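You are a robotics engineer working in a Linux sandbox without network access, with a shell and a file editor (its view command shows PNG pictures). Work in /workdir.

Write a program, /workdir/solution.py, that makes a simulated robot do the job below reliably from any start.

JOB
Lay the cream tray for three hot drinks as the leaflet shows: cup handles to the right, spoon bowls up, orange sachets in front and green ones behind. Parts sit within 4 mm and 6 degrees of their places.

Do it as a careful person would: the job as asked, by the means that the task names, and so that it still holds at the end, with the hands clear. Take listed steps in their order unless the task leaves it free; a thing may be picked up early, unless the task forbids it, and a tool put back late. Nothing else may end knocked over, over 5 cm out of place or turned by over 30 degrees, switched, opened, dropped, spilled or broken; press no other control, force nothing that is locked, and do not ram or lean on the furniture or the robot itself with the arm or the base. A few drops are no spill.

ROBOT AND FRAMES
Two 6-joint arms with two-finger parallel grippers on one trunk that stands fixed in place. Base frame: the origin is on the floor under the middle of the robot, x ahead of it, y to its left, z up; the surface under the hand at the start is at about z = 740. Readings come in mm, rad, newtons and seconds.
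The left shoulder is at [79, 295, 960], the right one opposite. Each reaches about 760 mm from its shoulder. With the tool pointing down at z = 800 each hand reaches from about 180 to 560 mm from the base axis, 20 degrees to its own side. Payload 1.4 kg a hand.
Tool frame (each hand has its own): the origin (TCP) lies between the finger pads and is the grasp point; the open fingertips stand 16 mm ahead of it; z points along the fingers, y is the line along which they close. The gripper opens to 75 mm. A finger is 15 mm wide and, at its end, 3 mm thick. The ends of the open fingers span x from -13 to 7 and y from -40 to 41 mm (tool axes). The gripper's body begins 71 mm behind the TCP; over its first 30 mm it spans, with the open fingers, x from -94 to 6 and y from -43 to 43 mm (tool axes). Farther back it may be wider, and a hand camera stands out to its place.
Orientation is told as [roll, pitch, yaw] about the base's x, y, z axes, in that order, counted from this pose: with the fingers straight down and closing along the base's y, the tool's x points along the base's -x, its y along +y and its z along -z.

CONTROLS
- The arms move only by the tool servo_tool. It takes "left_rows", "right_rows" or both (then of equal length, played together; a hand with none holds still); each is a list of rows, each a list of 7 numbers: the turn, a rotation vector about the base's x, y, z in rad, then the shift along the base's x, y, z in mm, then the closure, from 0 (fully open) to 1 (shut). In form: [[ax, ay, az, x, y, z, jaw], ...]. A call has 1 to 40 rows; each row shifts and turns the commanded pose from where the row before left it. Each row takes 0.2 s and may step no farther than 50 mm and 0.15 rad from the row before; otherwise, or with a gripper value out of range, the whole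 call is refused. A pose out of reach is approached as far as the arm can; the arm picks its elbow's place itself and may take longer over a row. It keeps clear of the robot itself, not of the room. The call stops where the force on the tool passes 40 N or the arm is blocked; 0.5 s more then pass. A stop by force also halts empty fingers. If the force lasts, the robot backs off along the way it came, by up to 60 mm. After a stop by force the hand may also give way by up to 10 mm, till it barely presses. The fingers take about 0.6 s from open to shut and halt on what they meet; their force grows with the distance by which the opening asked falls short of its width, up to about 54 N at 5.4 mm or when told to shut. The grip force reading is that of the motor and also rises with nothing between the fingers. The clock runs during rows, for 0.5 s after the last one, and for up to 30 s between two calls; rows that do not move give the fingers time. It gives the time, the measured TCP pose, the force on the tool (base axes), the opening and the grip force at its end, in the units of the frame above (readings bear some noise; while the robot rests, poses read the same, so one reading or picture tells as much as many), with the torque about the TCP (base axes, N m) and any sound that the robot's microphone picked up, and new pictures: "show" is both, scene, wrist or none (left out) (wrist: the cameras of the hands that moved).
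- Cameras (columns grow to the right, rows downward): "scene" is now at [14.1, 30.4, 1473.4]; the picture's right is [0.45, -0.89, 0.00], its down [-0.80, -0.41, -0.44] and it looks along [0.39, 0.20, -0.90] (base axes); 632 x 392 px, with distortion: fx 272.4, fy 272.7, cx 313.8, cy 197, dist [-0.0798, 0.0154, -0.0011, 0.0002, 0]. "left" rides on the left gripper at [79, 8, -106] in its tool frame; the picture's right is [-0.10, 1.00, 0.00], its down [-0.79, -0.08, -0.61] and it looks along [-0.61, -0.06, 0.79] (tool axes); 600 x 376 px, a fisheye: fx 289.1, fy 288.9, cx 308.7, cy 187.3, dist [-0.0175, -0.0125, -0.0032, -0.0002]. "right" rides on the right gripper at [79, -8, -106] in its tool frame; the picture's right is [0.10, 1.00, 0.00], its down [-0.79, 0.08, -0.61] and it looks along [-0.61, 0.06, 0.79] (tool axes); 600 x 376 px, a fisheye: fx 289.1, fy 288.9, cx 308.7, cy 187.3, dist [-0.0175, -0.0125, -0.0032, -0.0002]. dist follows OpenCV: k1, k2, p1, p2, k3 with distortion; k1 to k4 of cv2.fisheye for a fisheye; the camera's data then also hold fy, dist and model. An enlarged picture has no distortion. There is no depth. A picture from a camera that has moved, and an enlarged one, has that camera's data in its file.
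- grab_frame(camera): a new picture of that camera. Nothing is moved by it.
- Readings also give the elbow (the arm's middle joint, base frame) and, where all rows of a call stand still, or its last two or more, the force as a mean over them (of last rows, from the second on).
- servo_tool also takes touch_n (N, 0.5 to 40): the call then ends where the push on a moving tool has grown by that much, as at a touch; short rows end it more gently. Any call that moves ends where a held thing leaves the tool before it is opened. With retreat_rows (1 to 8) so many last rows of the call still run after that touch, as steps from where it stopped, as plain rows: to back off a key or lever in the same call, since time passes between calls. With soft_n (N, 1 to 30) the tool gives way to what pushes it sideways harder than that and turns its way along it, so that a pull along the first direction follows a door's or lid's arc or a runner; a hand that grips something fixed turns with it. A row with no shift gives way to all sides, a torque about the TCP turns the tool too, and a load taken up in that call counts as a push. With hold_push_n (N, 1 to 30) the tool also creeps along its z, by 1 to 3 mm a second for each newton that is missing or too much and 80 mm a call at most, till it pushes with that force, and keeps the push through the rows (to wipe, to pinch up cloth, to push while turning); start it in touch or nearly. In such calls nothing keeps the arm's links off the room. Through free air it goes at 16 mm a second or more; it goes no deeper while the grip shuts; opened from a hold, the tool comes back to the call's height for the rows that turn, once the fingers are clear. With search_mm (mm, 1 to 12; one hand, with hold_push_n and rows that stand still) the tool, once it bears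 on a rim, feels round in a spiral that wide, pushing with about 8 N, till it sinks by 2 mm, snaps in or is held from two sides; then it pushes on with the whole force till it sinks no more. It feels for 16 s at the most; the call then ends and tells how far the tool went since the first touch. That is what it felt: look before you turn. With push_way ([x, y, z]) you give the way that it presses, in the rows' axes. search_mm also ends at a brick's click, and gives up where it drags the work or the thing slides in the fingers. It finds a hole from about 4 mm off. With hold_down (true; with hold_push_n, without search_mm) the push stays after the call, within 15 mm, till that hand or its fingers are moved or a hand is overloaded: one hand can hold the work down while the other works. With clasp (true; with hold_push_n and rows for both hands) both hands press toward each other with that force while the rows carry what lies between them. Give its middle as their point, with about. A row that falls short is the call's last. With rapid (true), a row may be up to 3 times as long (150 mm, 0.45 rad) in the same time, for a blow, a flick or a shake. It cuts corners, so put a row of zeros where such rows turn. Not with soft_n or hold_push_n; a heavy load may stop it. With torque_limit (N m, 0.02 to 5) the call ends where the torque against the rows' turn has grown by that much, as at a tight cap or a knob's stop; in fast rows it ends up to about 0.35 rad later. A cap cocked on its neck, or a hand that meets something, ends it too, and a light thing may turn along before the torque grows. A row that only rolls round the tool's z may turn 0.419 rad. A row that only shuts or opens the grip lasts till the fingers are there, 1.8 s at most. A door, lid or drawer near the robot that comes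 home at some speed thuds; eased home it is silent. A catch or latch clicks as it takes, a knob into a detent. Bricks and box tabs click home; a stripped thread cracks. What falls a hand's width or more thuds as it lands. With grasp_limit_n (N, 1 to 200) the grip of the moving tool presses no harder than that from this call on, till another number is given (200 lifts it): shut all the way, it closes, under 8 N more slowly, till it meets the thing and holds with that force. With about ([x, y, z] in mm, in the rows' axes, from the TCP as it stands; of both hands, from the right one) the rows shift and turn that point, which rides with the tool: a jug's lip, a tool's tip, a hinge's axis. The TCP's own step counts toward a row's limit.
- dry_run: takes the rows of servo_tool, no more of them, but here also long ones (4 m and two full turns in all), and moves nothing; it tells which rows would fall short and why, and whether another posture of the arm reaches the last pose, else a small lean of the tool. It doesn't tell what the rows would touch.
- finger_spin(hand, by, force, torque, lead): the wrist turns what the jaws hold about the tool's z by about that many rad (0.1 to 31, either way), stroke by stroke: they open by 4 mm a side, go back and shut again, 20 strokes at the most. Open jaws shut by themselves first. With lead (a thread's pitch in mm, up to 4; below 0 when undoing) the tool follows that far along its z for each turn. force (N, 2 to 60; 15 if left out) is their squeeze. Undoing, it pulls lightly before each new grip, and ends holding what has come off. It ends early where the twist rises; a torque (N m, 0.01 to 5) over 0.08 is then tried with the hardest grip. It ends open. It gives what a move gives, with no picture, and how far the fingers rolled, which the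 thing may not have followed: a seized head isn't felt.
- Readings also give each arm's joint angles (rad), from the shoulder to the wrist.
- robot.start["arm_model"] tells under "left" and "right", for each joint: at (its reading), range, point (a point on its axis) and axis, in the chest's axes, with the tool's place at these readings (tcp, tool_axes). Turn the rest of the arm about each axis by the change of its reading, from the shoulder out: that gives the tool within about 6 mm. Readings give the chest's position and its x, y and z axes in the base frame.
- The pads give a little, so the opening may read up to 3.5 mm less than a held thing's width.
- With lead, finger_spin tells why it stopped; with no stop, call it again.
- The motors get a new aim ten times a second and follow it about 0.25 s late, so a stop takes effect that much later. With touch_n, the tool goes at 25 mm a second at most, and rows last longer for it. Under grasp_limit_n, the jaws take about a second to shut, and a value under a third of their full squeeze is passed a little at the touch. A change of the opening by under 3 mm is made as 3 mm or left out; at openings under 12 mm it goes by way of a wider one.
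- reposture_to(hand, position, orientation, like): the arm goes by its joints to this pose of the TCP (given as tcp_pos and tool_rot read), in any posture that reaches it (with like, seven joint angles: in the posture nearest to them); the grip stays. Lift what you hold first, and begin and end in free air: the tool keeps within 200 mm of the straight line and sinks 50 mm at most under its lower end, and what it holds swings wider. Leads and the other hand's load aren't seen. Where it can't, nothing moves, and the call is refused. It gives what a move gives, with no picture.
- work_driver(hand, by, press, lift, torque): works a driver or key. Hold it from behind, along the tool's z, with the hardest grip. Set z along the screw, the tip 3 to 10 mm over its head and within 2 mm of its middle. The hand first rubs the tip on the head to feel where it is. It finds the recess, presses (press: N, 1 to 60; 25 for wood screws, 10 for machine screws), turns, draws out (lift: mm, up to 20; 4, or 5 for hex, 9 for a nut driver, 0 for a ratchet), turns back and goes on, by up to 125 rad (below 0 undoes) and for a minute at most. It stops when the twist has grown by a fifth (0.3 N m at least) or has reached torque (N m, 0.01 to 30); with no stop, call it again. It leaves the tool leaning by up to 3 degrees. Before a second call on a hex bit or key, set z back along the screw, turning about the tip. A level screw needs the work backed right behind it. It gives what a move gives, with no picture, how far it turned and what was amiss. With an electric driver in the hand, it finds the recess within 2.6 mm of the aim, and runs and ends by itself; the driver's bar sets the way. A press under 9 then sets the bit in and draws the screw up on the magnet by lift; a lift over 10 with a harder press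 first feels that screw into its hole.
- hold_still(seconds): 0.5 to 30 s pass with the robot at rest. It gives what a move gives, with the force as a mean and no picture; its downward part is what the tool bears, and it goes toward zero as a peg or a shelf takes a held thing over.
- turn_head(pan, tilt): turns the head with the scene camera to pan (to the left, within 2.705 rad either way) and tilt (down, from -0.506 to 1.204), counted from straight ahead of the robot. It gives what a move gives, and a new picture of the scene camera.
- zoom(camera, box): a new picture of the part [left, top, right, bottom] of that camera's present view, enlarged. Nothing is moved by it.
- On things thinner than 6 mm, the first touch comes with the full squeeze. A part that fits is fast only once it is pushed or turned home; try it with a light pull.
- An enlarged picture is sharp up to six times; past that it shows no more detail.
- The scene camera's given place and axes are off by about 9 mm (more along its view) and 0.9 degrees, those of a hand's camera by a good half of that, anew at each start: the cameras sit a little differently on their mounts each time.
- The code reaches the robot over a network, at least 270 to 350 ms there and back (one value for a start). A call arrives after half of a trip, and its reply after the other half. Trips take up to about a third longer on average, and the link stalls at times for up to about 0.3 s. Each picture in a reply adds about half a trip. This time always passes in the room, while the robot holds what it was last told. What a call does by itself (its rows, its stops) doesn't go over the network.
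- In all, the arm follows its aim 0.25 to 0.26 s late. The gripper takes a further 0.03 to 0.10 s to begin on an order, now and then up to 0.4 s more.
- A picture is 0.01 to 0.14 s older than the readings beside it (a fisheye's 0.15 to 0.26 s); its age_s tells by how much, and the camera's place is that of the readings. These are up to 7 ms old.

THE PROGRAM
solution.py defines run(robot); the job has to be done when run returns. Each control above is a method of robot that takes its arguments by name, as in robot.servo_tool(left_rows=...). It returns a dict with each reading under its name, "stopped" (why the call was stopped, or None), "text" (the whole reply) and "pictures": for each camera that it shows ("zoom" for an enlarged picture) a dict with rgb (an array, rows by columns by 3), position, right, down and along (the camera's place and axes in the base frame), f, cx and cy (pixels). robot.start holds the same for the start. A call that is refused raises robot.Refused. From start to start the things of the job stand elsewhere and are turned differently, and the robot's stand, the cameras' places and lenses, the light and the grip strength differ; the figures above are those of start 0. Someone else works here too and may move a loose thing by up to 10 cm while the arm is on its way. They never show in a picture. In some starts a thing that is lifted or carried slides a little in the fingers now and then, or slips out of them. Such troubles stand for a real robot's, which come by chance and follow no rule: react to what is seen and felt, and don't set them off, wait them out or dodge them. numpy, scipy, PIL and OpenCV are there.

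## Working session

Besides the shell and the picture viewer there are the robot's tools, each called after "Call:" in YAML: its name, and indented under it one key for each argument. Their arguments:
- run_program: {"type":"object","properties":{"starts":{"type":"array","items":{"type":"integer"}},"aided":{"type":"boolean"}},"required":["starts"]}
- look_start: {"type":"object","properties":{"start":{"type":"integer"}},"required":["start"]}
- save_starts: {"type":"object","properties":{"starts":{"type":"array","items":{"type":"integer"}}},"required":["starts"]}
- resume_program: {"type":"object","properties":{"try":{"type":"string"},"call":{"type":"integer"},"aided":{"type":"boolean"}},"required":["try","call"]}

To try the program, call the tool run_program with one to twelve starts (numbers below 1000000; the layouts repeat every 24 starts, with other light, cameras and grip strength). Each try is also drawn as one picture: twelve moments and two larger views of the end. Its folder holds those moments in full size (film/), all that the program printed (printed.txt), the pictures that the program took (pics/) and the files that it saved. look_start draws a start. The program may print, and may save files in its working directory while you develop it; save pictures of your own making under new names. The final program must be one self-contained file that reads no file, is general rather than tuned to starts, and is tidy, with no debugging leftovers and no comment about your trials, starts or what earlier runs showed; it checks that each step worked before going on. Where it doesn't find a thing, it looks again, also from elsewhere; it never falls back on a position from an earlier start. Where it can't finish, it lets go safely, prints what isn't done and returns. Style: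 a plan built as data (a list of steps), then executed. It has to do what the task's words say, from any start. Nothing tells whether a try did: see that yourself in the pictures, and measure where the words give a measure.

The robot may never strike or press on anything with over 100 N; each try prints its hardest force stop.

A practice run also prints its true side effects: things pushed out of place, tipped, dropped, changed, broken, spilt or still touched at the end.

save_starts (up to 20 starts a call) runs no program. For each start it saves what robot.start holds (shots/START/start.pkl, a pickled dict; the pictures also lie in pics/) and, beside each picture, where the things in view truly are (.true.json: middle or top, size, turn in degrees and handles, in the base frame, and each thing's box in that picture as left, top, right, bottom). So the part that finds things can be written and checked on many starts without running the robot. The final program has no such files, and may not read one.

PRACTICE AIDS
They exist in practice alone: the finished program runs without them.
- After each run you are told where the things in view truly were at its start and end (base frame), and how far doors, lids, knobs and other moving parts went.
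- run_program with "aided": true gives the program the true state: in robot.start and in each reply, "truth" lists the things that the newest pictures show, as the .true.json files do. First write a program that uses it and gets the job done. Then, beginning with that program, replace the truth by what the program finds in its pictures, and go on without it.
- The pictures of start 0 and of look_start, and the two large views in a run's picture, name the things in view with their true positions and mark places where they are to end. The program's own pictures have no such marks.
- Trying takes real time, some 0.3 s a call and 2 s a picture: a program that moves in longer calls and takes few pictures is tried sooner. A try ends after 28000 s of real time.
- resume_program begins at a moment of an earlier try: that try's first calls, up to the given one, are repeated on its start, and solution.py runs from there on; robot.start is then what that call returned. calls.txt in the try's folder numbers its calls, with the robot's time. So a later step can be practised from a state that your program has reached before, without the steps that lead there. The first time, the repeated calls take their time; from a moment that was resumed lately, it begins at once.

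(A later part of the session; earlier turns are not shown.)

```bash
cd /workdir; cat src/a_geom.py src/b_arm.py
```

```text
from dataclasses import dataclass, replace
from heapq import heappop, heappush
from itertools import product

import cv2
import numpy as np
from scipy.linalg import block_diag
from scipy.ndimage import maximum_filter
from scipy.spatial.distance import cdist
from scipy.spatial.transform import Rotation

# ------------------------------------------------------------------ geometry
# Poses are 4 x 4 matrices, lengths are in mm.

X, Y, Z = np.eye(3)
DEG = np.pi / 180


def unit(v):
    v = np.asarray(v, float)
    return v / np.maximum(np.linalg.norm(v, axis=-1, keepdims=True), 1e-9)


def pose(position=(0, 0, 0), rotation=None):
    T = np.zeros(np.shape(position)[:-1] + (4, 4)) + np.eye(4)
    T[..., :3, 3] = position
    if rotation is not None:
        T[..., :3, :3] = rotation
    return T


def rotvec_matrix(v):
    return cv2.Rodrigues(np.asarray(v, float))[0]


def rotvec(R):
    return Rotation.from_matrix(R[:3, :3]).as_rotvec()


def shift(x=0.0, y=0.0, z=0.0):
    return pose((x, y, z))


def turn(axis, degrees):
    return pose(rotation=rotvec_matrix(axis * degrees * DEG))


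def inverse(T):
    return pose(-T[:3, :3].T @ T[:3, 3], T[:3, :3].T)


def apply(T, points):
    points = np.asarray(points, float)
    return points @ np.swapaxes(T[..., :3, :3], -1, -2) + (T[..., None, :3, 3] if points.ndim > 1 else T[..., :3, 3])


def nudged(T, delta):
    """T shifted by delta[:3] (mm) and turned about its own origin by delta[3:] (degrees), in outer axes."""
    return pose(T[:3, 3] + delta[:3], rotvec_matrix(np.asarray(delta[3:]) * DEG) @ T[:3, :3])


def difference(A, B):
    """The delta for which nudged(B, delta) is A."""
    return np.r_[A[:3, 3] - B[:3, 3], rotvec(A[:3, :3] @ B[:3, :3].T) / DEG]


def yaw_of(T):
    return np.arctan2(T[1, 0] - T[0, 1], T[0, 0] + T[1, 1]) / DEG


def tilt_of(T):
    return np.arccos(np.clip(T[2, 2], -1, 1)) / DEG


def wrap(degrees, period=360.0):
    return (degrees + period / 2) % period - period / 2


def upright(x, y, z, yaw=0.0):
    return shift(x, y, z) @ turn(Z, yaw)


def norm(v):
    return float(np.linalg.norm(v))

def note(*words):
    pass

def record(*things):
    pass


# ------------------------------------------------------------------ arm kinematics

DOWN = pose(rotation=np.diag([-1.0, 1.0, -1.0]))
LIMITS = np.array([[-2.3, 2.3], [-1.45, 1.97], [0.5, 2.95], [-1.46, 1.46], [0.3, 2.84], [-1.98, 1.98]])
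UPPER_ARM, FOREARM, FOREARM_BEND, WRIST_LINK = 264.0, np.hypot(60, 245), np.arctan2(60, 245), 74.0
WRIST_IN_TOOL = np.array([-44.0, 0.0, -166.3])

LINK_MASSES = ((1, (80, 0, 1090), 1.2), (2, (50, 0, 1350), 1.0), (3, (0, 0, 1520), 0.45), (4, (20, -10, 1543), 0.4),
               (5, (25, -80, 1543), 0.7))
ARM_SPHERES = {0: [(70, 0, 930, 55)],
               1: [(80, 0, z, 48) for z in range(970, 1230, 42)],
               2: [(70, 0, 1240, 52), (25, 0, 1280, 45)] + [(20, 0, z, 40) for z in range(1315, 1480, 38)],
               3: [(-5, 0, 1505, 36), (-35, 0, 1543, 38)],
               4: [(20, 0, 1543, 38)]}


def hand_spheres(width, side):
    """Spheres (x, y, z, radius) that fill the gripper and its camera, in the tool frame."""
    balls = []
    for z, back, thickness in ((14, -6, 3), (9, -10, 4), (3, -15, 5.2), (-4, -21, 6.2), (-12, -29, 7.6), (-21, -37, 11),
                               (-31, -46, 15), (-42, -62, 20), (-56, -92, 23.5)):
        r = thickness / 2
        for x in np.linspace(back + r, 6.3 - r, int(np.ceil((6.3 - back) / max(5, thickness))) + (z < -25)):
            balls += [(x, s * (width / 2 + r), z, r) for s in (1, -1)]
    balls += [(x, y, -76, 15) for x in np.linspace(-82, -7, 5) for y in np.linspace(-29, 29, 4)]
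    balls += [(-44, 0, z, 31) for z in (-103, -130)] + [(-82, 0, -98, 16)]
    balls += [(x, 0, -119, 11) for x in range(-5, 70, 16)] + [(83, 8 * side, -119, 24)]
    return np.array(balls, float)


def moved_spheres(T, spheres):
    centres = apply(T, spheres[:, :3])
    return np.concatenate([centres, np.broadcast_to(spheres[:, 3:], centres[..., :1].shape)], -1)


class Chain:
    """Forward and closed-form inverse kinematics of one arm; side is 1 for the left one, -1 for the right."""

    def __init__(self, side):
        self.side = side
        self.points = np.array([[60, 0, 919], [80, 0, 960], [80, 0, 1224], [20, 0, 1469], [20, 0, 1543],
                                [20, 0, 1543]]) + 300.0 * side * Y
        self.axes = np.array([-side * Z, Y, Y, Y, -side * X, Y])
        self.generators = [np.cross(np.eye(3), axis) for axis in self.axes]
        self.rest = pose((64, 133.7 * side, 1543), np.array([X, -side * Z, side * Y]))

    def links(self, q):
        """The motion of each link from its place at zero angles, for angles (..., 6)."""
        T, moves = np.eye(4), []
        for i, (point, K) in enumerate(zip(self.points, self.generators)):
            angle = np.asarray(q)[..., i, None, None]
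            R = np.eye(3) + np.sin(angle) * K + (1 - np.cos(angle)) * (K @ K)
            T = T @ pose(point - R @ point, R)
            moves.append(T)
        return moves

    def tool(self, q):
        return self.links(q)[-1] @ self.rest

    def spheres(self, q):
        """Spheres (x, y, z, radius) that fill the arm up to the wrist."""
        moves = self.links(q)
        return np.concatenate([moved_spheres(moves[link], np.array(balls, float) + [0, 300 * self.side, 0, 0])
                               for link, balls in ARM_SPHERES.items()], -2)

    def weight_torques(self, q):
        moves, torques = self.links(q), np.zeros(np.shape(q))
        for link, centre, mass in LINK_MASSES:
            at = apply(moves[link], np.multiply(centre, [1, self.side, 1]) + 300 * self.side * Y)
            for j in range(1, link + 1):
                lever, axis = (at - apply(moves[j], self.points[j])) / 1000, moves[j][..., :3, :3] @ self.axes[j]
                torques[..., j] += 9.81 * mass * (axis[..., 1] * lever[..., 0] - axis[..., 0] * lever[..., 1])
        return torques

    def joints(self, T):
        """Joint angles for tool poses (..., 4, 4); for one out of reach the elbow is straight."""
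        R, s = T[..., :3, :3], self.side
        wrist = T[..., :3, 3] + R @ WRIST_IN_TOOL - [60, 300 * s, 960]
        heading = np.arctan2(wrist[..., 1], wrist[..., 0])
        out = np.stack([np.cos(heading), np.sin(heading), 0 * heading], -1)
        across = np.cross(Z, out)
        z = R[..., 2]
        z_out = (z * out).sum(-1)
        pitch = np.arctan2(z_out, z[..., 2]) % (2 * np.pi)
        yaw = np.arctan2(np.hypot(z_out, z[..., 2]), -s * (z * across).sum(-1))
        r = (wrist * out).sum(-1) - 20 - WRIST_LINK * np.sin(pitch)
        h = wrist[..., 2] - WRIST_LINK * np.cos(pitch)
        span = np.hypot(r, h)
        bend = np.arccos(np.clip((span ** 2 - UPPER_ARM ** 2 - FOREARM ** 2) / (2 * UPPER_ARM * FOREARM), -1, 1))
        shoulder = np.arctan2(r, h) - np.arctan2(FOREARM * np.sin(bend), UPPER_ARM + FOREARM * np.cos(bend))
        elbow = bend + FOREARM_BEND
        x0 = np.cos(pitch)[..., None] * out - np.sin(pitch)[..., None] * Z
        roll = -s * np.arctan2((R[..., 0] * np.cross(z, x0)).sum(-1), (R[..., 0] * x0).sum(-1))
        return np.stack([-s * heading, shoulder, elbow, pitch - shoulder - elbow, yaw, roll], -1)


# The readings come from the motors. What lies between them and the true hand is estimated from the hand camera:
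# joint offsets, place of the arm's base, camera mount, sag under weight, backlash, and a rest that fades with motion.
OFFSET, BASE, MOUNT, SAG, BACKLASH, REST = (slice(6 * i, 6 * i + 6) for i in range(6))
ERROR_MEAN = np.r_[np.zeros(18), 0, 0.02, 0.09, 0.35, 0.3, 0, -.09, -.05, 0, -.05, -.11, -.12, np.zeros(6)]
REST_SPREAD = np.array([0.7, 0.7, 0.6, 0.12, 0.12, 0.14])
ERROR_SPREAD = np.r_[1.0, 1.2, 1.2, 2.5, 2.0, 2.5, 12, 12, 5, 0.6, 0.7, 0.8, 5, 5, 5, 0.2, 0.15, 0.2,
                     1e-3, 0.05, 0.08, 0.25, 0.4, 0.1, np.full(6, 0.04), REST_SPREAD]
FULL_OPENING = 75.0


class Trouble(Exception):
    """Something did not go as planned."""


class Arm:
    """One arm: its readings, the estimate of where its hand truly is, and its motions."""

    def __init__(self, robot, name):
        self.robot, self.name = robot, name
        self.side = 1 if name == "left" else -1
        self.chain = Chain(self.side)
        s = self.side
        self.drawn_mount = pose((79.5, 8 * s, -106), Rotation.from_matrix(
            np.array([[-.098 * s, .995, 0], [-.788, -.078 * s, -.611], [-.608, -.06 * s, .792]]).T).as_matrix())
        self.errors, self.covariance = ERROR_MEAN.copy(), np.diag(ERROR_SPREAD ** 2)
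        self.q, self.play = None, np.zeros(6)
        self.held, self.grip, self.first_grip = None, None, None
        self.read(robot.start)
        self.command = self.reading.copy()
        self.closure = float(np.clip(1 - self.width / FULL_OPENING, 0, 1))

    def read(self, reply):
        name = self.name
        rotation = Rotation.from_euler("xyz", reply[name + "_tool_rot"]).as_matrix()
        self.reading = pose(reply[name + "_tcp_pos"], rotation) @ DOWN
        self.width = float(reply[name + "_grip_width"])
        self.force = np.array(reply[name + "_wrist_force"], float)
        q = np.delete(np.array(reply[name + "_joint angles"], float), 2)
        if self.q is not None:
            self.play = np.clip(self.play + (q - self.q) / 0.004, -1, 1)
            keep = np.ones(len(self.errors))
            keep[REST] = np.exp(-norm(q - self.q) / 0.6)
            self.errors *= keep
            self.covariance *= np.outer(keep, keep)
            self.covariance[REST, REST] += np.diag((1 - keep[REST] ** 2) * REST_SPREAD ** 2)
        self.q = q
        self.update()

    def update(self):
        self.tool = self.true_pose(self.errors, self.chain.weight_torques(self.q))
        if self.held:
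            self.held.pose = self.tool @ self.grip

    def base(self, errors):
        foot = shift(60, 300 * self.side, 960)
        return nudged(foot, errors[BASE]) @ inverse(foot)

    def bending(self, errors, torques):
        return DEG * (errors[OFFSET] + errors[SAG] * torques + errors[BACKLASH] * self.play)

    def true_pose(self, errors, torques):
        T = self.base(errors) @ self.chain.tool(self.q + self.bending(errors, torques))
        return nudged(T @ inverse(self.chain.tool(self.q)) @ self.reading, errors[REST])

    def angles(self, T):
        """The angles that the motors read when the tool truly is at these poses."""
        q = self.chain.joints(inverse(self.base(self.errors)) @ T)
        return q - self.bending(self.errors, self.chain.weight_torques(q))

    def tool_at(self, q):
        return self.base(self.errors) @ self.chain.tool(q + self.bending(self.errors, self.chain.weight_torques(q)))

    @property
    def mount(self):
        return nudged(self.drawn_mount, self.errors[MOUNT])

    def spheres(self, tool=None):
        """Spheres that fill the arm and the hand as they stand."""
        tool = self.tool if tool is None else tool
        return np.vstack([self.chain.spheres(self.chain.joints(tool)),
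                          moved_spheres(tool, hand_spheres(self.width, self.side))])

    def as_read(self, target):
        """The pose that the motors read when the tool truly is at the target."""
        return self.chain.tool(self.angles(nudged(target, -self.errors[REST])))

    def camera_belief(self):
        """The camera's estimated pose, and how it depends on the error parameters."""
        torques = self.chain.weight_torques(self.q)

        def camera(e):
            return self.true_pose(e, torques) @ nudged(self.drawn_mount, e[MOUNT])
        C = camera(self.errors)
        steps = 0.01 * np.eye(len(self.errors))
        return C, np.array([difference(camera(self.errors + d), C) / 0.01 for d in steps]).T

    def learn(self, jacobian, mean, covariance):
        """Take in what a fit found about a quantity that depends on the error parameters as the jacobian tells."""
        before = jacobian @ self.covariance @ jacobian.T
        gain = self.covariance @ jacobian.T @ np.linalg.inv(before)
        self.errors = self.errors + gain @ mean
        self.covariance = self.covariance - gain @ (before - covariance) @ gain.T
        self.update()

    def play_rows(self, commands, rest=1, **options):
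        """Lead the commanded pose through these poses, one row each."""
        commands = list(commands)
        commands += [commands[-1] if commands else self.command] * rest
        for first in range(0, len(commands), 40):
            rows = []
            for T in commands[first:first + 40]:
                d = difference(T, self.command)
                rows.append([float(v) for v in (*d[3:] * DEG, *d[:3], self.closure)])
                self.command = T
            reply = self.robot.servo_tool(**{self.name + "_rows": rows}, **options)
            self.read(reply)
            short = [v for k, v in reply.items() if k.startswith(self.name + " hand") and isinstance(v, str)]
            if reply["stopped"] or short:
                self.command = self.reading.copy()
                raise Trouble(f"the {self.name} arm stopped: {reply['stopped'] or short[0]}")
        return reply

    def follow(self, poses, pace, rest=1, **options):
        """Lead the commanded pose along these poses at up to pace mm a row, easing in and out."""
        poses = [self.command, *poses]
        gaps = [difference(b, a) for a, b in zip(poses, poses[1:])]
        turns = np.abs(np.diff(self.chain.joints(np.array(poses)), axis=0)).max(1)
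        lengths = [max(norm(d[:3]), 6 * norm(d[3:]), 200 * a, 1e-6) for d, a in zip(gaps, turns)]
        marks, speeds = np.r_[0, np.cumsum(lengths)], np.zeros(0)
        while speeds.sum() * pace < marks[-1]:
            rising = np.arange(len(speeds) + 1) + 1
            speeds = np.minimum(1, np.minimum(rising, rising[::-1]) / 3)
        commands = []
        for s in np.cumsum(speeds) / speeds.sum() * marks[-1]:
            i = min(np.searchsorted(marks, s) - 1, len(gaps) - 1)
            commands.append(nudged(poses[i], gaps[i] * (s - marks[i]) / lengths[i]))
        self.play_rows(commands, rest, **options)

    def swing(self, postures, pace=36.0):
        """Go through these angles of the motors, all joints together."""
        postures = [self.chain.joints(self.command), *postures]
        self.follow(self.chain.tool(np.vstack([np.linspace(a, b, 13)[1:] for a, b in zip(postures, postures[1:])])), pace)

    def miss(self, target, point=(0, 0, 0)):
        """What this point of the tool still lacks of its place when the tool is at the target."""
        return difference(target @ shift(*point), self.tool @ shift(*point))

    def step(self, target, pace=10.0):
        """The soft joints trail their command: move and turn it on by what the tool still lacks of the target."""
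        self.follow([nudged(self.command, difference(self.as_read(target), self.as_read(self.tool)))], pace)

    def creep(self, target, start, end, stride, point=(0, 0, 0), gain=(0.6, 0.6, 0.6)):
        """Follow target(s) from start to end in short steps, each of which makes up for part of the point's miss.

        The turn is left alone: the wrist's joints stick and slip when they are told to make small moves.
        """
        marks = np.linspace(start, end, max(int(np.ceil(abs(end - start) / stride)), 1) + 1)
        for a, b in zip(marks, marks[1:]):
            move = difference(target(b), target(a)) + np.r_[gain * self.miss(target(a), point)[:3], 0, 0, 0]
            self.follow([nudged(self.command, move)], max(6.0, stride))

    def settle(self, target, point=(0, 0, 0), within=0.7):
        for _ in range(4):
            if norm(self.miss(target, point)[:3] * [1, 1, 0.5]) > within:
                self.creep(lambda _: target, 0, 0, 1, point)

    def open_to(self, width, rise=0.0):
        self.closure = float(np.clip(1 - width / FULL_OPENING, 0, 1))
        if abs(self.width - width) > 2:
            self.play_rows([self.command, shift(z=rise) @ self.command], 1)

    def squeeze(self, newtons):
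        self.closure = 1.0
        self.play_rows([], 5, grasp_limit_n=newtons)
```

```bash
cd /workdir; cat src/c_view.py src/d_shapes.py
```

```text
# ------------------------------------------------------------------ pictures and edge fitting

class View:
    """One picture with its lens, the pose of its camera, and the arm that carries the camera, if one does."""

    def __init__(self, picture, camera=None, arm=None):
        self.rgb = np.asarray(picture["rgb"], np.float32)
        self.height, self.width = self.rgb.shape[:2]
        axes = np.array([picture["right"], picture["down"], picture["along"]], float).T
        self.pose = pose(picture["position"], Rotation.from_matrix(axes).as_matrix()) if camera is None else camera
        self.arm, self.gradients = arm, {}
        self.focal = np.array([picture["f"], picture.get("fy", picture["f"])], float)
        self.centre = np.array([picture["cx"], picture["cy"]], float) - 0.5
        self.fisheye = picture.get("model") == "fisheye"
        self.dist = np.asarray(picture.get("dist", np.zeros(5)), float)

    def project(self, P):
        """Camera coordinates to pixels; what lies out of the lens's field gets far-off pixels."""
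        k, xy, z = self.dist, P[..., :2], P[..., 2:]
        if self.fisheye:
            r = np.maximum(np.hypot(xy[..., :1], xy[..., 1:]), 1e-9)
            t = np.minimum(np.arctan2(r, z), 1.5)
            t2 = t * t
            xy = xy / r * t * (1 + t2 * (k[0] + t2 * (k[1] + t2 * (k[2] + t2 * k[3]))))
        else:
            xy = xy / np.maximum(z, 1.0)
        if k.any() and not self.fisheye:
            r2 = np.minimum((xy * xy).sum(-1, keepdims=True), 3.0)
            x, y = xy[..., :1], xy[..., 1:]
            skew = np.concatenate([2 * k[2] * x * y + k[3] * (r2 + 2 * x * x),
                                   k[2] * (r2 + 2 * y * y) + 2 * k[3] * x * y], -1)
            xy = xy * (1 + r2 * (k[0] + r2 * k[1])) + skew
        return xy * self.focal + self.centre

    def pixels(self, points):
        return self.project(apply(inverse(self.pose), points))

    def rays(self, pixels):
        """Pixels to unit directions in camera coordinates."""
        pixels = np.asarray(pixels, float)
        guess = (pixels - self.centre) / self.focal
        for _ in range(12):
            r = np.maximum(np.linalg.norm(guess, axis=-1, keepdims=True), 1e-9)
            d = (np.concatenate([guess / r * np.sin(r), np.cos(r)], -1) if self.fisheye
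                 else np.concatenate([guess, np.ones_like(r)], -1))
            guess = guess + (pixels - self.project(100 * d)) / self.focal
        return unit(d)

    def sample(self, pixels, image=None):
        uv = np.asarray(pixels, np.float32)
        flat = uv.reshape(-1, 2)
        padded = np.pad(flat, ((0, -len(flat) % 256), (0, 0))).reshape(-1, 256, 2)
        out = cv2.remap(self.rgb if image is None else image, padded, None, cv2.INTER_LINEAR,
                        borderMode=cv2.BORDER_REPLICATE)
        return out.reshape(-1, *out.shape[2:])[:len(flat)].reshape(*uv.shape[:-1], *out.shape[2:])

    def gradient(self, kind, blur):
        """For each pixel the way in which an edge of this kind would face outward; its length tends to 1."""
        if (kind, blur) not in self.gradients:
            image = cv2.GaussianBlur(self.rgb, (0, 0), blur) + 10
            light = image.sum(-1, keepdims=True)
            if kind in (ANY, WHITE):
                planes = np.log(image) / 2
            elif kind in (DARK, BLACK, BRIGHT):
                planes = np.log(light) / (-2 if kind == BRIGHT else 2)
            else:
                planes = -(image @ HUES[kind])[..., None] / light
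            g = np.stack(np.gradient(planes, axis=(1, 0)), -1) * 3 * blur
            length = np.linalg.norm(g, axis=-1, keepdims=True)
            strongest = length.argmax(2)[:, :, None]
            self.gradients[kind, blur] = np.take_along_axis(g / (0.05 + length), strongest, 2)[:, :, 0].astype(np.float32)
        return self.gradients[kind, blur]

    def shows(self, pixels, border=3):
        u, v = pixels[..., 0], pixels[..., 1]
        inside = (u >= border) & (u < self.width - border) & (v >= border) & (v < self.height - border)
        return inside & (np.hypot(u - self.centre[0], v - self.centre[1]) < self.focal[0]) if self.fisheye else inside


# What changes across an edge, from its inner to its outer side: anything, the brightness, or the thing's colour.
ANY, DARK, BRIGHT, WHITE, BLACK, RED, GREEN, BLUE, YELLOW, ORANGE, PURPLE = range(11)
COLOURS = {"white": WHITE, "black": BLACK, "red": RED, "green": GREEN, "blue": BLUE, "yellow": YELLOW,
           "orange": ORANGE, "purple": PURPLE}
HUES = np.array([[0, 0, 0]] * 5 + [[1, -.5, -.5], [-.7, 1, -.3], [-.9, -.1, 1], [.75, .25, -1], [1, -.15, -.85],
                                   [.15, -1, .85]], np.float32)


def colour_share(rgb, kind):
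    """The share of these samples, which are scaled so that white is about 1, that show the colour."""
    light = rgb.mean(-1)
    chroma = (rgb - light[..., None]) / (3 * light[..., None] + 0.15)
    strength = np.linalg.norm(chroma, axis=-1)
    if kind == WHITE:
        return np.mean((strength < 0.06) & (light > 0.2), -1)
    if kind == BLACK:
        return np.mean((strength < 0.06) & (light < 0.33), -1)
    return np.mean((strength > 0.05) & (chroma @ unit(HUES[kind]) > 0.85 * strength), -1)


@dataclass
class Edges:
    """Points on a model's edges, with their tangents, outward directions, kinds and weights."""
    at: np.ndarray
    along: np.ndarray
    out: np.ndarray
    kind: np.ndarray
    weight: np.ndarray

    @staticmethod
    def of(at, along, out, kind, weight=1.0):
        n = len(at)
        return Edges(at, np.broadcast_to(along, (n, 3)), np.broadcast_to(out, (n, 3)),
                     np.broadcast_to(kind, n), np.broadcast_to(weight, n).astype(float))

    @staticmethod
    def join(parts):
        return Edges(*(np.concatenate([getattr(p, name) for p in parts]) for name in Edges.__annotations__))

    def __len__(self):
        return len(self.at)

    def __getitem__(self, chosen):
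        return Edges(*(getattr(self, name)[chosen] for name in Edges.__annotations__))

    def thinned(self, count):
        return self[np.unique(np.linspace(0, len(self) - 1, count).astype(int))]

    def moved(self, T):
        R = T[:3, :3].T
        return Edges(apply(T, self.at), self.along @ R, self.out @ R, self.kind, self.weight)


def edge_pixels(view, edges):
    """Pixels and outward unit normals of edges given in the base frame."""
    uv = view.pixels(edges.at)
    tangent = unit(view.pixels(edges.at + 0.3 * edges.along) - uv)
    normal = tangent[:, ::-1] * [1, -1]
    side = ((view.pixels(edges.at + 0.3 * edges.out) - uv) * normal).sum(1)
    return uv, normal * np.where(side < 0, -1, 1)[:, None]


def edge_strength(inner, outer, kind):
    """How well the colours (edges, samples, 3) on the two sides suit each kind of edge; 0.1 is a plain one."""
    light_in, light_out = inner.sum(-1) + 30, outer.sum(-1) + 30
    hue, kind = HUES[kind][:, None], kind[:, None]
    tint = (inner * hue).sum(-1) / light_in - (outer * hue).sum(-1) / light_out
    rise = (light_out - light_in) / (light_in + light_out)
    change = np.abs(outer - inner).sum(-1) / (light_in + light_out)
    return np.select([(kind == ANY) | (kind == WHITE), (kind == DARK) | (kind == BLACK), kind == BRIGHT],
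                     [change, rise, -rise], tint + 0.2 * change)


def find_edges(view, uv, normal, kind, reach):
    """Offset along each normal of the likeliest edge within reach (pixels), and its strength."""
    step = 0.5
    count = int(np.ceil(reach / step)) + 3
    offsets = np.arange(-count, count + 1) * step
    line = uv[:, None] + offsets[:, None] * normal[:, None]
    across = normal[:, None, ::-1] * [1, -1]
    profile = sum(view.sample(line + s * across) for s in (-1.5, -.5, .5, 1.5)) / 4
    strength = edge_strength(profile[:, :-4], profile[:, 4:], kind)
    slope = np.linalg.norm(profile[:, 4:] - profile[:, :-4], axis=-1)
    offsets = offsets[2:-2]
    peak = (slope[:, 1:-1] >= slope[:, :-2]) & (slope[:, 1:-1] > slope[:, 2:])
    merit = np.sqrt(np.maximum(strength[:, 1:-1], 0)) * peak * np.exp(-0.5 * (offsets[1:-1] / reach) ** 2)
    best = merit.argmax(1) + 1
    rows = np.arange(len(uv))
    a, b, c = slope[rows, best - 1], slope[rows, best], slope[rows, best + 1]
    fine = np.clip(0.5 * (a - c) / np.minimum(a - 2 * b + c, -1e-6), -.5, .5)
    return offsets[best] + fine * step, np.where(merit.max(1) > 0, strength[rows, best], 0)


def edge_merit(view, uv, normal, kind, blur):
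    """How well edges would suit the picture at the pixels (edges, trials, 2): a change across and none along."""
    merit = np.zeros(uv.shape[:2])
    for k in np.unique(kind):
        g, n = view.sample(uv[kind == k], view.gradient(k, blur)), normal[kind == k, None]
        across = g[..., 0] * n[..., 0] + g[..., 1] * n[..., 1]
        along = g[..., 0] * n[..., 1] - g[..., 1] * n[..., 0]
        merit[kind == k] = (np.abs(across) if k in (ANY, WHITE) else across) - 0.8 * np.abs(along)
    return merit


def best_shift(view, edges, reach):
    """The shift in the picture, within reach (pixels), that brings the edges best onto the picture's."""
    if len(edges) < 8:
        return np.zeros(2)
    edges = edges.thinned(200)
    uv, normal = edge_pixels(view, edges)
    axis = np.arange(-reach, reach + 0.1, 1.5)
    shifts = np.stack(np.meshgrid(axis, axis), -1).reshape(-1, 2)
    at = uv[:, None] + shifts
    merit = edges.weight @ (edge_merit(view, at, normal, edges.kind, 1.2) * view.shows(at, 0))
    return shifts[(merit * (1 - 0.15 * (shifts ** 2).sum(1) / reach ** 2)).argmax()]


@dataclass
class Fit:
    x: np.ndarray
    covariance: np.ndarray
    tally: dict

    def seen(self, thing):
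        """How many edge points of the thing should be in view."""
        return self.tally[thing][1]

    def support(self, thing):
        """The share of them that the pictures bear out."""
        return self.tally[thing][0] / max(self.seen(thing), 10)


NEAR, WIDE, VERY_WIDE = (4, 2.5, 1.5), (9, 6, 4, 2.5, 1.5), (14, 12, 9, 6, 4, 2.5, 1.5)


def fit_edges(pairs, outline, assume, prior, reaches, start=None):
    """Find the parameters for which the things' outlines lie on the edges in the views.

    `pairs` are (view, thing); `outline(view, thing)` gives the visible edges in the thing's frame; `assume(x)` sets
    the poses of views and things for parameters x, whose prior has zero mean and this covariance.
    """
    stiffness = np.linalg.inv(prior)
    x = np.zeros(len(prior)) if start is None else np.array(start, float)
    for reach in reaches:
        probes = []
        for step in 0.01 * np.eye(len(x)):
            assume(x + step)
            probes.append([inverse(view.pose) @ thing.pose for view, thing in pairs])
        assume(x)
        rows, gaps, weights, owners = [np.zeros((0, len(x)))], [[]], [[]], [[]]
        for i, (view, thing) in enumerate(pairs):
            edges = outline(view, thing)
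            if len(edges):
                uv, normal = edge_pixels(view, edges.moved(thing.pose))
                gap, strength = find_edges(view, uv, normal, edges.kind, reach)
                moved = view.project(apply(np.array([probe[i] for probe in probes]), edges.at))
                rows.append(((moved - uv) * normal).sum(-1).T / 0.01)
                gaps.append(gap)
                weights.append(edges.weight * np.clip((strength - 0.012) / 0.05, 0, 1))
                owners.append(np.full(len(edges), i))
        J, gap, weight, owner = np.vstack(rows), *map(np.concatenate, (gaps, weights, owners))
        dx = np.zeros(len(x))
        for scale in reach * np.array([1, .7, .5, .35, .35]):
            w = weight / (1 + ((gap - J @ dx) / scale) ** 2) ** 2 / (1.0 + 0.25 * reach) ** 2
            information = J.T @ (J * w[:, None]) + stiffness
            dx = np.linalg.solve(information, J.T @ (w * gap) - stiffness @ x)
        x = x + dx
    assume(x)
    good = (np.abs(gap - J @ dx) < 1.2) & (weight > 0.12)
    tally = {thing: np.zeros(2) for _, thing in pairs}
    for i, (_, thing) in enumerate(pairs):
        tally[thing] += good[owner == i].sum(), (owner == i).sum()
    return Fit(x, np.linalg.inv(information), tally)


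# ------------------------------------------------------------------ shapes
# Each shape has its origin under the middle of its foot, with z up.

TABLE, MAT = 740.0, 749.0
FINGERTIP = 15.5


@dataclass(eq=False)
class Solid:
    """A box, or a cylinder about its z axis."""
    frame: np.ndarray
    half: np.ndarray
    round: bool = False

    def moved(self, T):
        return Solid(T @ self.frame, self.half, self.round)

    def distance(self, points):
        p = np.abs(apply(inverse(self.frame), points))
        d = p - self.half
        if self.round:
            d = np.stack([np.hypot(p[..., 0], p[..., 1]) - self.half[0], d[..., 2]], -1)
        return np.linalg.norm(np.maximum(d, 0), axis=-1) + np.minimum(d.max(-1), 0)

    def hides(self, points, eye, margin=0.0):
        local, half = inverse(self.frame), self.half + margin
        p = apply(local, points)
        d = apply(local, eye) - p + 1e-7
        near, far = np.sort([(-half - p) / d, (half - p) / d], axis=0)
        near, far = near.max(-1), far.min(-1)
        if self.round:
            length = (d[:, :2] ** 2).sum(1)
            middle = -(p * d)[:, :2].sum(1) / length
            chord = np.sqrt(np.maximum(middle ** 2 - ((p[:, :2] ** 2).sum(1) - half[0] ** 2) / length, 0))
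            near, far = np.maximum(near, middle - chord), np.minimum(far, middle + chord)
        return (far > near) & (far > 0) & (near < 1)

    def skin(self):
        """Points all over the surface."""
        axes = [np.linspace(-h, h, int(h / 7) + 2) for h in self.half]
        if self.round:
            points = np.vstack([circle(self.half[0], z, int(self.half[0] / 2) + 6)[0] for z in axes[2]])
        else:
            points = np.array(list(product(*axes)))
        return apply(self.frame, points)


def block(x, y, half_x, half_y, bottom, top):
    return Solid(shift(x, y, (bottom + top) / 2), np.array([half_x, half_y, (top - bottom) / 2]))


def drum(radius, bottom, top, x=0.0, y=0.0):
    return Solid(shift(x, y, (bottom + top) / 2), np.array([radius, radius, (top - bottom) / 2]), True)


def facing(eye, at, normal):
    """Cosine between a surface's normal and the way to the eye."""
    return (unit(eye - at) * normal).sum(-1)


def circle(radius, z, count):
    """Points, tangents and radial directions of a level circle."""
    a = np.linspace(0, 2 * np.pi, count, endpoint=False)
    radial = np.c_[np.cos(a), np.sin(a), np.zeros(count)]
    return radius * radial + z * Z, radial[:, [1, 0, 2]] * [-1, 1, 0], radial


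def ring(radius, z, way, kind, weight=1.0, count=40):
    at, along, radial = circle(radius, z, count)
    return Edges.of(at, along, way * radial, kind, weight)


def segment(a, b, out, kind, weight=1.0, count=8):
    a, b = np.asarray(a, float), np.asarray(b, float)
    return Edges.of(a + ((np.arange(count) + 0.5) / count)[:, None] * (b - a), unit(b - a), out, kind, weight)
< truncated lines 331-404 >
...GERTIP)


def rim_grasps(inner, outer, height, depth, flare, leans):
    """Grasps with one finger on each side of a round wall, which flares outward by so many degrees."""
    corners = np.array([(-46, 0, -31), (-15, 0, 3), (-5.5, 0, FINGERTIP), (6.5, 0, FINGERTIP), (6.5, 0, -31)])
    finger, grasps = np.vstack([np.linspace(a, b, 50) for a, b in zip(corners, corners[1:])]), []
    for way, lean in product((90, -90), leans):
        outline = apply(pinch(0, lean), finger)
        lowest = outline[:, 2].min()
        deep = next(d for d in np.arange(depth, 0, -0.5) if np.ptp(outline[outline[:, 2] < lowest + d, 0]) < 28)
        chord = outline[outline[:, 2] < lowest + deep, 0]
        radius = (outer + np.sqrt(inner ** 2 - np.ptp(chord) ** 2 / 4)) / 2
        wall = shift(radius, 0, height) @ turn(Y, flare) @ turn(Z, way)
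        grasps.append(wall @ shift(-(chord.min() + chord.max()) / 2, 0, -deep - lowest) @ pinch(0, lean))
    return grasps


def all_round(grasps):
    return [turn(Z, azimuth) @ grasp for grasp in grasps for azimuth in range(0, 360, 15)]


class Shape:
    solids = []
    grasps = []             # tool poses in its frame
    width, gap, squeeze = 0.0, 0.0, 0.0         # where it is gripped; how far the fingers open; newtons
    depth = 0.0             # how far the fingers go along it
    lift = 35.0             # how far it has to be lifted to be clear of all that stands round it
    rise = 0.0              # how far the hand goes up as it lets go, to keep its lower finger clear
    lean = 0.0              # how far it is leaned toward the robot on its way up or down, to spare the arm's reach
    awkwardness = 0.0       # the cost of each grasp as such
    full = False            # whether it would spill
    play = (1.0, 0.5, 1.2, 0.8, 1.2, 1.0)       # how far it may shift and turn in the fingers, in tool axes
    period = 0.0            # the turn after which it looks the same again; 0 if it is round
    rests = [[shift(z=-3)], [shift(z=-5) @ turn(axis, 15) for axis in (X, -X, Y, -Y)]]    # looked for in these, in turn
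    samples = 50            # how many edge points that takes
    tips = True             # whether it is small enough to stand tilted on the mat's edge
    flat = False            # whether it is thin: it lies flat between the fingers, and may lean where it stands
    drift = (0.4, 0.4, 0.3, 0.2, 0.2, 0.8)      # how far a fitted pose is still doubted at the next look

    def __init__(self):
        self.skin = np.vstack([solid.skin() for solid in self.solids])
        self.middle = (self.skin.min(0) + self.skin.max(0)) / 2 * Z
        self.grasps = np.array(self.grasps)
        self.radius = np.linalg.norm(self.skin - self.middle, axis=1).max()

    def body(self, eye, colour):
        raise NotImplementedError

    def marks(self, eye, colour):
        """The edges that tell the turn of a round body."""
        return None

    def edges(self, eye, colour):
        return Edges.join([part for part in (self.body(eye, colour), self.marks(eye, colour)) if part is not None])


class Furniture(Shape):
    """The large things that stand level and are not carried."""
    rests = [[turn(Z, yaw) for yaw in yaws] for yaws in ((-5, 0, 5), (-20, -15, -10, 10, 15, 20))]
    period, tips, drift = 180.0, False, (0.5, 0.5, 0.2, 0.05, 0.05, 0.3)


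class Tray(Furniture):
    FLOOR = 4.6
    SAUCER_RINGS = {"red": (-61.7, 128.0), "green": (-61.7, 0.0), "blue": (-61.7, -128.0)}
    HOLDER_RING = (72.3, 148.7)
    JAR_RINGS = {"white": (75.3, -92.15), "yellow": (75.3, -158.15)}
    RINGS = ([(*at, 32.5, 35.5, 2.1) for at in SAUCER_RINGS.values()] + [(*HOLDER_RING, 37.6, 40.2, 6.2)]
             + [(*at, 28.6, 31.4, 6.1) for at in JAR_RINGS.values()])
    RACK, RACK_HALF, RACK_TOP = (72.3, 21.0), (43.8, 71.9), 38.0
    rests, samples = [[turn(Z, yaw) for yaw in yaws] for yaws in ((-3, 0, 3), (-12, -9, -6, 6, 9, 12))], 90

    def __init__(self):
        self.rack = block(*self.RACK, *self.RACK_HALF, 0, self.RACK_TOP)
        self.solids = ([self.rack, block(0, 0, 129.6, 199.8, -5, self.FLOOR - 1)]
                       + [block(127.1 * s, 0, 2.5, 199.8, 0, 19.7) for s in (1, -1)]
                       + [block(0, 197.3 * s, 129.6, 2.5, 0, 19.7) for s in (1, -1)]
                       + [drum(outer, 0, self.FLOOR + height, x, y) for x, y, _, outer, height in self.RINGS])
        super().__init__()

    def body(self, eye, colour):
        parts = [slot_edges(*self.RACK, (7.55, 32.5), self.RACK_TOP, BRIGHT)]
        for x, y, inner, outer, height in self.RINGS:
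            parts.append(band_outline(inner, outer, self.FLOOR, self.FLOOR + height, eye - [x, y, 0], DARK).moved(shift(x, y)))
        for a, b, out, _ in rectangle(self.RACK, self.RACK_HALF, self.RACK_TOP):
            front = facing(eye, a, out) > 0
            drop = (self.FLOOR - self.RACK_TOP) * Z * front
            parts.append(segment(a + drop, b + drop, out, DARK, .5 if front else 1, 16))
        for a, b, out, _ in rectangle((0, 0), (127.6, 197.8), 17.7):
            rim = segment(0.93 * a + 0.07 * b, 0.07 * a + 0.93 * b, out, BRIGHT, 0.7, 30)
            bulge = unit(np.cross(rim.along, eye - rim.at))
            rim.at = rim.at + 2.0 * bulge * np.sign(bulge @ out)[:, None]
            parts.append(rim[facing(eye, rim.at, out) < 0.05])
        edges = Edges.join(parts)
        return edges[~self.rack.hides(edges.at, eye, -0.5)]


class SachetBox(Furniture):
    FLOOR, TOP = 4.0, 37.8
    solids = [block(0, 0, 44.1, 71.8, 0, TOP)]

    def body(self, eye, colour):
        return Edges.join([block_outline((44.1, 71.8), 1.8, self.TOP, eye, colour),
                           slot_edges(0, 0, (7.94, 32.65), self.TOP, ANY)])


class FullSachetBox(SachetBox):
    """The box as it looks with all six sachets in it."""
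    samples = 90

    def body(self, eye, colour):
        places = [shift(x, y, self.FLOOR) for x, y in slot_places(0, 0)]
        edges = Edges.join([super().body(eye, colour)]
                           + [SACHET.body(apply(inverse(T), eye), ANY).moved(T) for T in places])
        blocks = self.solids + [SACHET.solids[0].moved(T) for T in places]
        return edges[~np.any([solid.hides(edges.at + 6 * unit(eye - edges.at), eye) for solid in blocks], axis=0)]


class SpoonStand(Furniture):
    FLOOR, TOP, HOLES = 4.0, 45.5, (-42.0, 0.0, 42.0)
    solids = [block(0, 0, 60.2, 16.9, 0, TOP)]

    def body(self, eye, colour):
        return Edges.join([block_outline((60.2, 16.9), 0.5, self.TOP, eye, ANY)]
                          + [ring(5.55, self.TOP, 1, DARK, 1, 10).moved(shift(x)) for x in self.HOLES])


class Leaflet(Furniture):
    SHEET = turn(Y, 28)
    solids = [block(12, 0, 16, 213, 0, 300).moved(SHEET), block(85, 0, 70, 213, 0, 100)]
    rests = [[upright(0, 0, TABLE - MAT, yaw) for yaw in range(-21, 22, 3)]]

    def body(self, eye, colour):
        sides = [segment(a, b, out, BRIGHT if out[0] else ANY, 1, 20)
                 for a, b, out, _ in rectangle((148.5, 0), (148.5, 210), 0)]
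        return Edges.join(sides).moved(self.SHEET @ turn(Y, -90))


class Sachet(Shape):
    HEIGHT = 82.0
    solids = [block(0, 0, 3.5, 30, 0, HEIGHT)]
    grasps = [turn(Z, way) @ shift(offset, 0, height) @ pinch(0, lean) for way in (90, -90)
              for lean in range(-60, 71, 5) for offset, height in ((0, 69), (-11, 70), (11, 70), (-18, 72))]
    width, gap, squeeze, depth, lift, lean = 7.0, 17.0, 10.0, 30.0, 92.0, 12.0
    awkwardness = np.array([(grasp[1, 3] / 14) ** 2 for grasp in grasps])
    play, drift = (1.5, 0.2, 1.5, 0.3, 2.0, 0.4), (0.4, 0.4, 0.1, 0.2, 0.4, 0.4)
    period, flat = 180.0, True

    def body(self, eye, colour):
        face, openness = np.sign(eye[0]) * 3.0, abs(unit(eye - 49 * Z)[0])
        parts = [segment((0, -28, 82.5), (0, 28, 82.5), Z, colour, 1, 14), segment((0, -28, 0), (0, 28, 0), -Z, ANY, 0.5, 10)]
        z = np.arange(2.0, 82.0, 4.0)
        for s in (1, -1):
            at = np.c_[0 * z, s * (27.8 + 2.2 * (z / 41 - 1) ** 2), z]
            parts.append(Edges.of(at, Z, s * Y, np.where(z > 49, colour, ANY), np.where(z > 49, 1, 0.5)))
        parts += [segment((face, -16, 49.3), (face, 16, 49.3), -Z, colour, 0.5, 8),
                  ring(9.5, 0, 1, colour, 0.5, 12).moved(shift(face, 0, 36.3) @ turn(Y, 90))]
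        return Edges.join(parts)[:None if openness > 0.25 else 0]       # edge on, its bulge hides its seams


SIDEWAYS = (-90, -80, -70, -60, 60, 70, 80, 90)


class Spoon(Shape):
    HEIGHT = 122.0
    solids = [block(0, 0, 2, 5, 0, 88), block(0, 0, 3, 11.5, 88, HEIGHT)]
    grasps = [turn(Z, way) @ tip_at((9 * np.sin(lean * DEG), 0, height - 9 * np.cos(lean * DEG)), pinch(0, lean))
              for way in (90, -90) for height, leans in ((105, range(-90, 91, 10)), (60, SIDEWAYS), (68, SIDEWAYS), (76, SIDEWAYS))
              for lean in leans]
    width, gap, squeeze, depth, lift = 4.0, 20.0, 15.0, 26.0, 57.0
    play, drift = (1.5, 0.5, 1.5, 1.0, 3.0, 2.0), (0.4, 0.4, 0.1, 0.6, 0.6, 2.0)
    period, flat = 180.0, True

    def body(self, eye, colour):
        z = np.arange(3.0, 87.0, 4.0)
        parts = [ring(1.0, 0, 1, ANY, 1, 24)]
        bowl = parts[0]
        bowl.at, bowl.along, bowl.out = (v[:, [2, 0, 1]] * scale for v, scale in
                                         ((bowl.at, [0, 11.5, 17]), (bowl.along, [0, 11.5, 17]), (bowl.out, [0, 17, 11.5])))
        bowl.at, bowl.along, bowl.out = bowl.at + 105 * Z, unit(bowl.along), unit(bowl.out)
        parts[0] = bowl[(bowl.at[:, 2] > 89) & (abs(unit(eye - 105 * Z)[0]) > 0.25)]
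        halves = np.c_[np.full(len(z), 1.6), np.interp(z, (0, 8, 45, 80), (4.0, 4.8, 3.9, 2.8)), 0 * z]
        for way in (1, -1):
            out = way * unit(np.cross(Z, eye))
            parts.append(Edges.of(np.outer(z, Z) + halves * unit(halves * out), Z, out, ANY))
        return Edges.join(parts)


class Holder(Shape):
    FLOOR, HEIGHT, TUBE_TOP = 3.0, 72.0, 57.0
    TUBES = [turn(Z, azimuth) @ shift(18.0) for azimuth in (0, 120, -120)]
    solids = [drum(36, 0, HEIGHT)]
    grasps = all_round(rim_grasps(32.8, 36, HEIGHT, 12, 0, range(-20, 71, 10)))
    width, gap, squeeze, depth = 5.5, 18.0, 25.0, 13.0
    period = 120.0

    def body(self, eye, colour):
        rim = band_outline(32.8, 36, 68, 72, eye, DARK, 48)
        return Edges.join([near_side(ring(35.2, 1, 1, colour), eye), turned_outline([(35.3, 1), (35.3, 10)], eye, colour, 0),
                           turned_outline([(35.0, 10), (35.0, 66)], eye, colour, 0),
                           rim[(rim.weight == 1) | (facing(eye, rim.at, unit(rim.at * [1, 1, 0])) < 0.2)]])

    def marks(self, eye, colour):
        edges = Edges.join([ring(9.5, self.TUBE_TOP, 1, ANY, 1, 20).moved(tube) for tube in self.TUBES])
        through_mouth = edges.at + (eye - edges.at) * (self.HEIGHT - self.TUBE_TOP) / (eye[2] - self.TUBE_TOP)
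        return edges[np.hypot(through_mouth[:, 0], through_mouth[:, 1]) < 32]


class Jar(Shape):
    HEIGHT = 50.5
    solids = [drum(27.15, 0, HEIGHT)]
    grasps = all_round([shift(z=37) @ pinch(0, lean) @ shift(z=-3) for lean in range(-20, 51, 10)])
    width, gap, squeeze, depth = 54.2, 67.0, 20.0, 28.0
    full = True

    def body(self, eye, colour):
        return Edges.join([turned_outline([(26.8, 1), (27.0, self.HEIGHT)], eye, colour),
                           near_side(ring(27.0, self.HEIGHT, 1, BRIGHT), eye), ring(23.4, self.HEIGHT, -1, BRIGHT)])


class Lid(Shape):
    SEAT, HEIGHT = 6.7, 31.0
    solids = [drum(27.2, 0, 14), drum(8, 14, HEIGHT)]
    grasps = all_round([tip_at((5 * np.sin(lean * DEG), 0, 17 + 5 * abs(np.sin(lean * DEG))), pinch(0, lean))
                        for lean in range(-20, 41, 10)])
    width, gap, squeeze, depth = 16.0, 32.0, 15.0, 15.0

    def body(self, eye, colour):
        disc = ring(27.2, 9.8, 1, colour, 1, 48)
        disc.kind = np.where(facing(eye, disc.at, disc.out) > 0.3, BRIGHT, colour)
        return Edges.join([disc[~self.solids[1].hides(disc.at, eye, 1)], ring(6, 31, 1, ANY, 0.3, 12),
                           turned_outline([(8, 17), (8, 28)], eye, ANY, 0)])


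class Saucer(Shape):
    WELL, HEIGHT = 4.7, 20.4
    solids = [drum(54.6, 12, HEIGHT), drum(45, 0, 12)]
    grasps = all_round([shift(54.6, 0, 19.4) @ turn(Y, 55) @ turn(Z, way) @ tip_at((-2.5 + 0.17 * lean, 0, -14 + 0.08 * lean), pinch(0, lean))
                        for way in (90, -90) for lean in (0, 12, 24)])
    width, gap, squeeze, depth, rise = 3.0, 12.5, 30.0, 14.0, 5.0

    def body(self, eye, colour):
        return turned_outline([(30, 1), (54.6, 18.9), (54.6, self.HEIGHT)], eye, colour, 72)


class Cup(Shape):
    HEIGHT = 52.7
    PROFILE = [(19.5, 0), (25, 8), (29.6, 15), (32.5, 25), (34.6, 38), (36.08, HEIGHT)]
    HANDLE = np.array([(36, 0, 44), (42, 0, 45.2), (48, 0, 45), (52.5, 0, 42.7), (55, 0, 39), (55.3, 0, 34.5), (54, 0, 30),
                       (47, 0, 25.5), (40, 0, 22.3), (34, 0, 19.8)], float)
    solids = [drum(36.1, 20, HEIGHT), drum(32, 0, 20), block(46, 0, 13, 3.5, 18, 49)]
    grasps = [grasp for grasp in all_round(rim_grasps(32.6, 36.1, HEIGHT, 17, 5, range(-10, 51, 10))) if grasp[0, 3] < 18]
    width, gap, squeeze, depth = 5.5, 20.0, 30.0, 18.0
    period = 360.0

    def body(self, eye, colour):
        return Edges.join([turned_outline(self.PROFILE, eye, colour), ring(32.56, self.HEIGHT, -1, colour, 1, 48)])

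    def marks(self, eye, colour):
        at = np.vstack([self.HANDLE[:-1] + share * np.diff(self.HANDLE, axis=0) for share in (0.25, 0.75)])
        along = unit(np.vstack([np.diff(self.HANDLE, axis=0)] * 2))
        out = unit(np.cross(along, eye - at))
        edges = Edges.join([Edges.of(at + 3.5 * way * out, along, way * out, colour) for way in (1, -1)])
        return edges[~drum(36.5, 15, self.HEIGHT).hides(edges.at, eye)]


class Fingers(Shape):
    """The outline of both fingers as the hand's camera sees it, in the tool frame."""

    def __init__(self, width):
        self.width = width

    def body(self, eye, colour):
        parts = []
        for s in (1, -1):
            def edge(a, b, out, count):
                return segment(*([x, s * (self.width / 2 + y), z] for x, y, z in (a, b)), out, DARK, 1, count)
            parts += [edge((6, 2.96, 13), (6, 7.5, -12.4), s * Y, 14), edge((6, 7.5, -12.4), (6, 23.4, -50.6), s * Y, 20),
                      edge((6, 23.4, -53), (6, 23.4, -63), s * Y, 5), edge((6, .8, 14.3), (6, 2, 14.3), Z, 3)]
            if self.width > 35:
                parts += [edge((5, .23, 15), (-5, .23, 15), -s * Y, 5), edge((-6, .23, 14), (-15, -.1, 3), -s * Y, 6),
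                          edge((-15, -.1, 3), (-46, 2, -31), -s * Y, 14)]
        return Edges.join(parts)


TRAY, BOX, FULL_BOX, STAND, LEAFLET = Tray(), SachetBox(), FullSachetBox(), SpoonStand(), Leaflet()
SACHET, SPOON, HOLDER, JAR, LID, SAUCER, CUP = Sachet(), Spoon(), Holder(), Jar(), Lid(), Saucer(), Cup()
```

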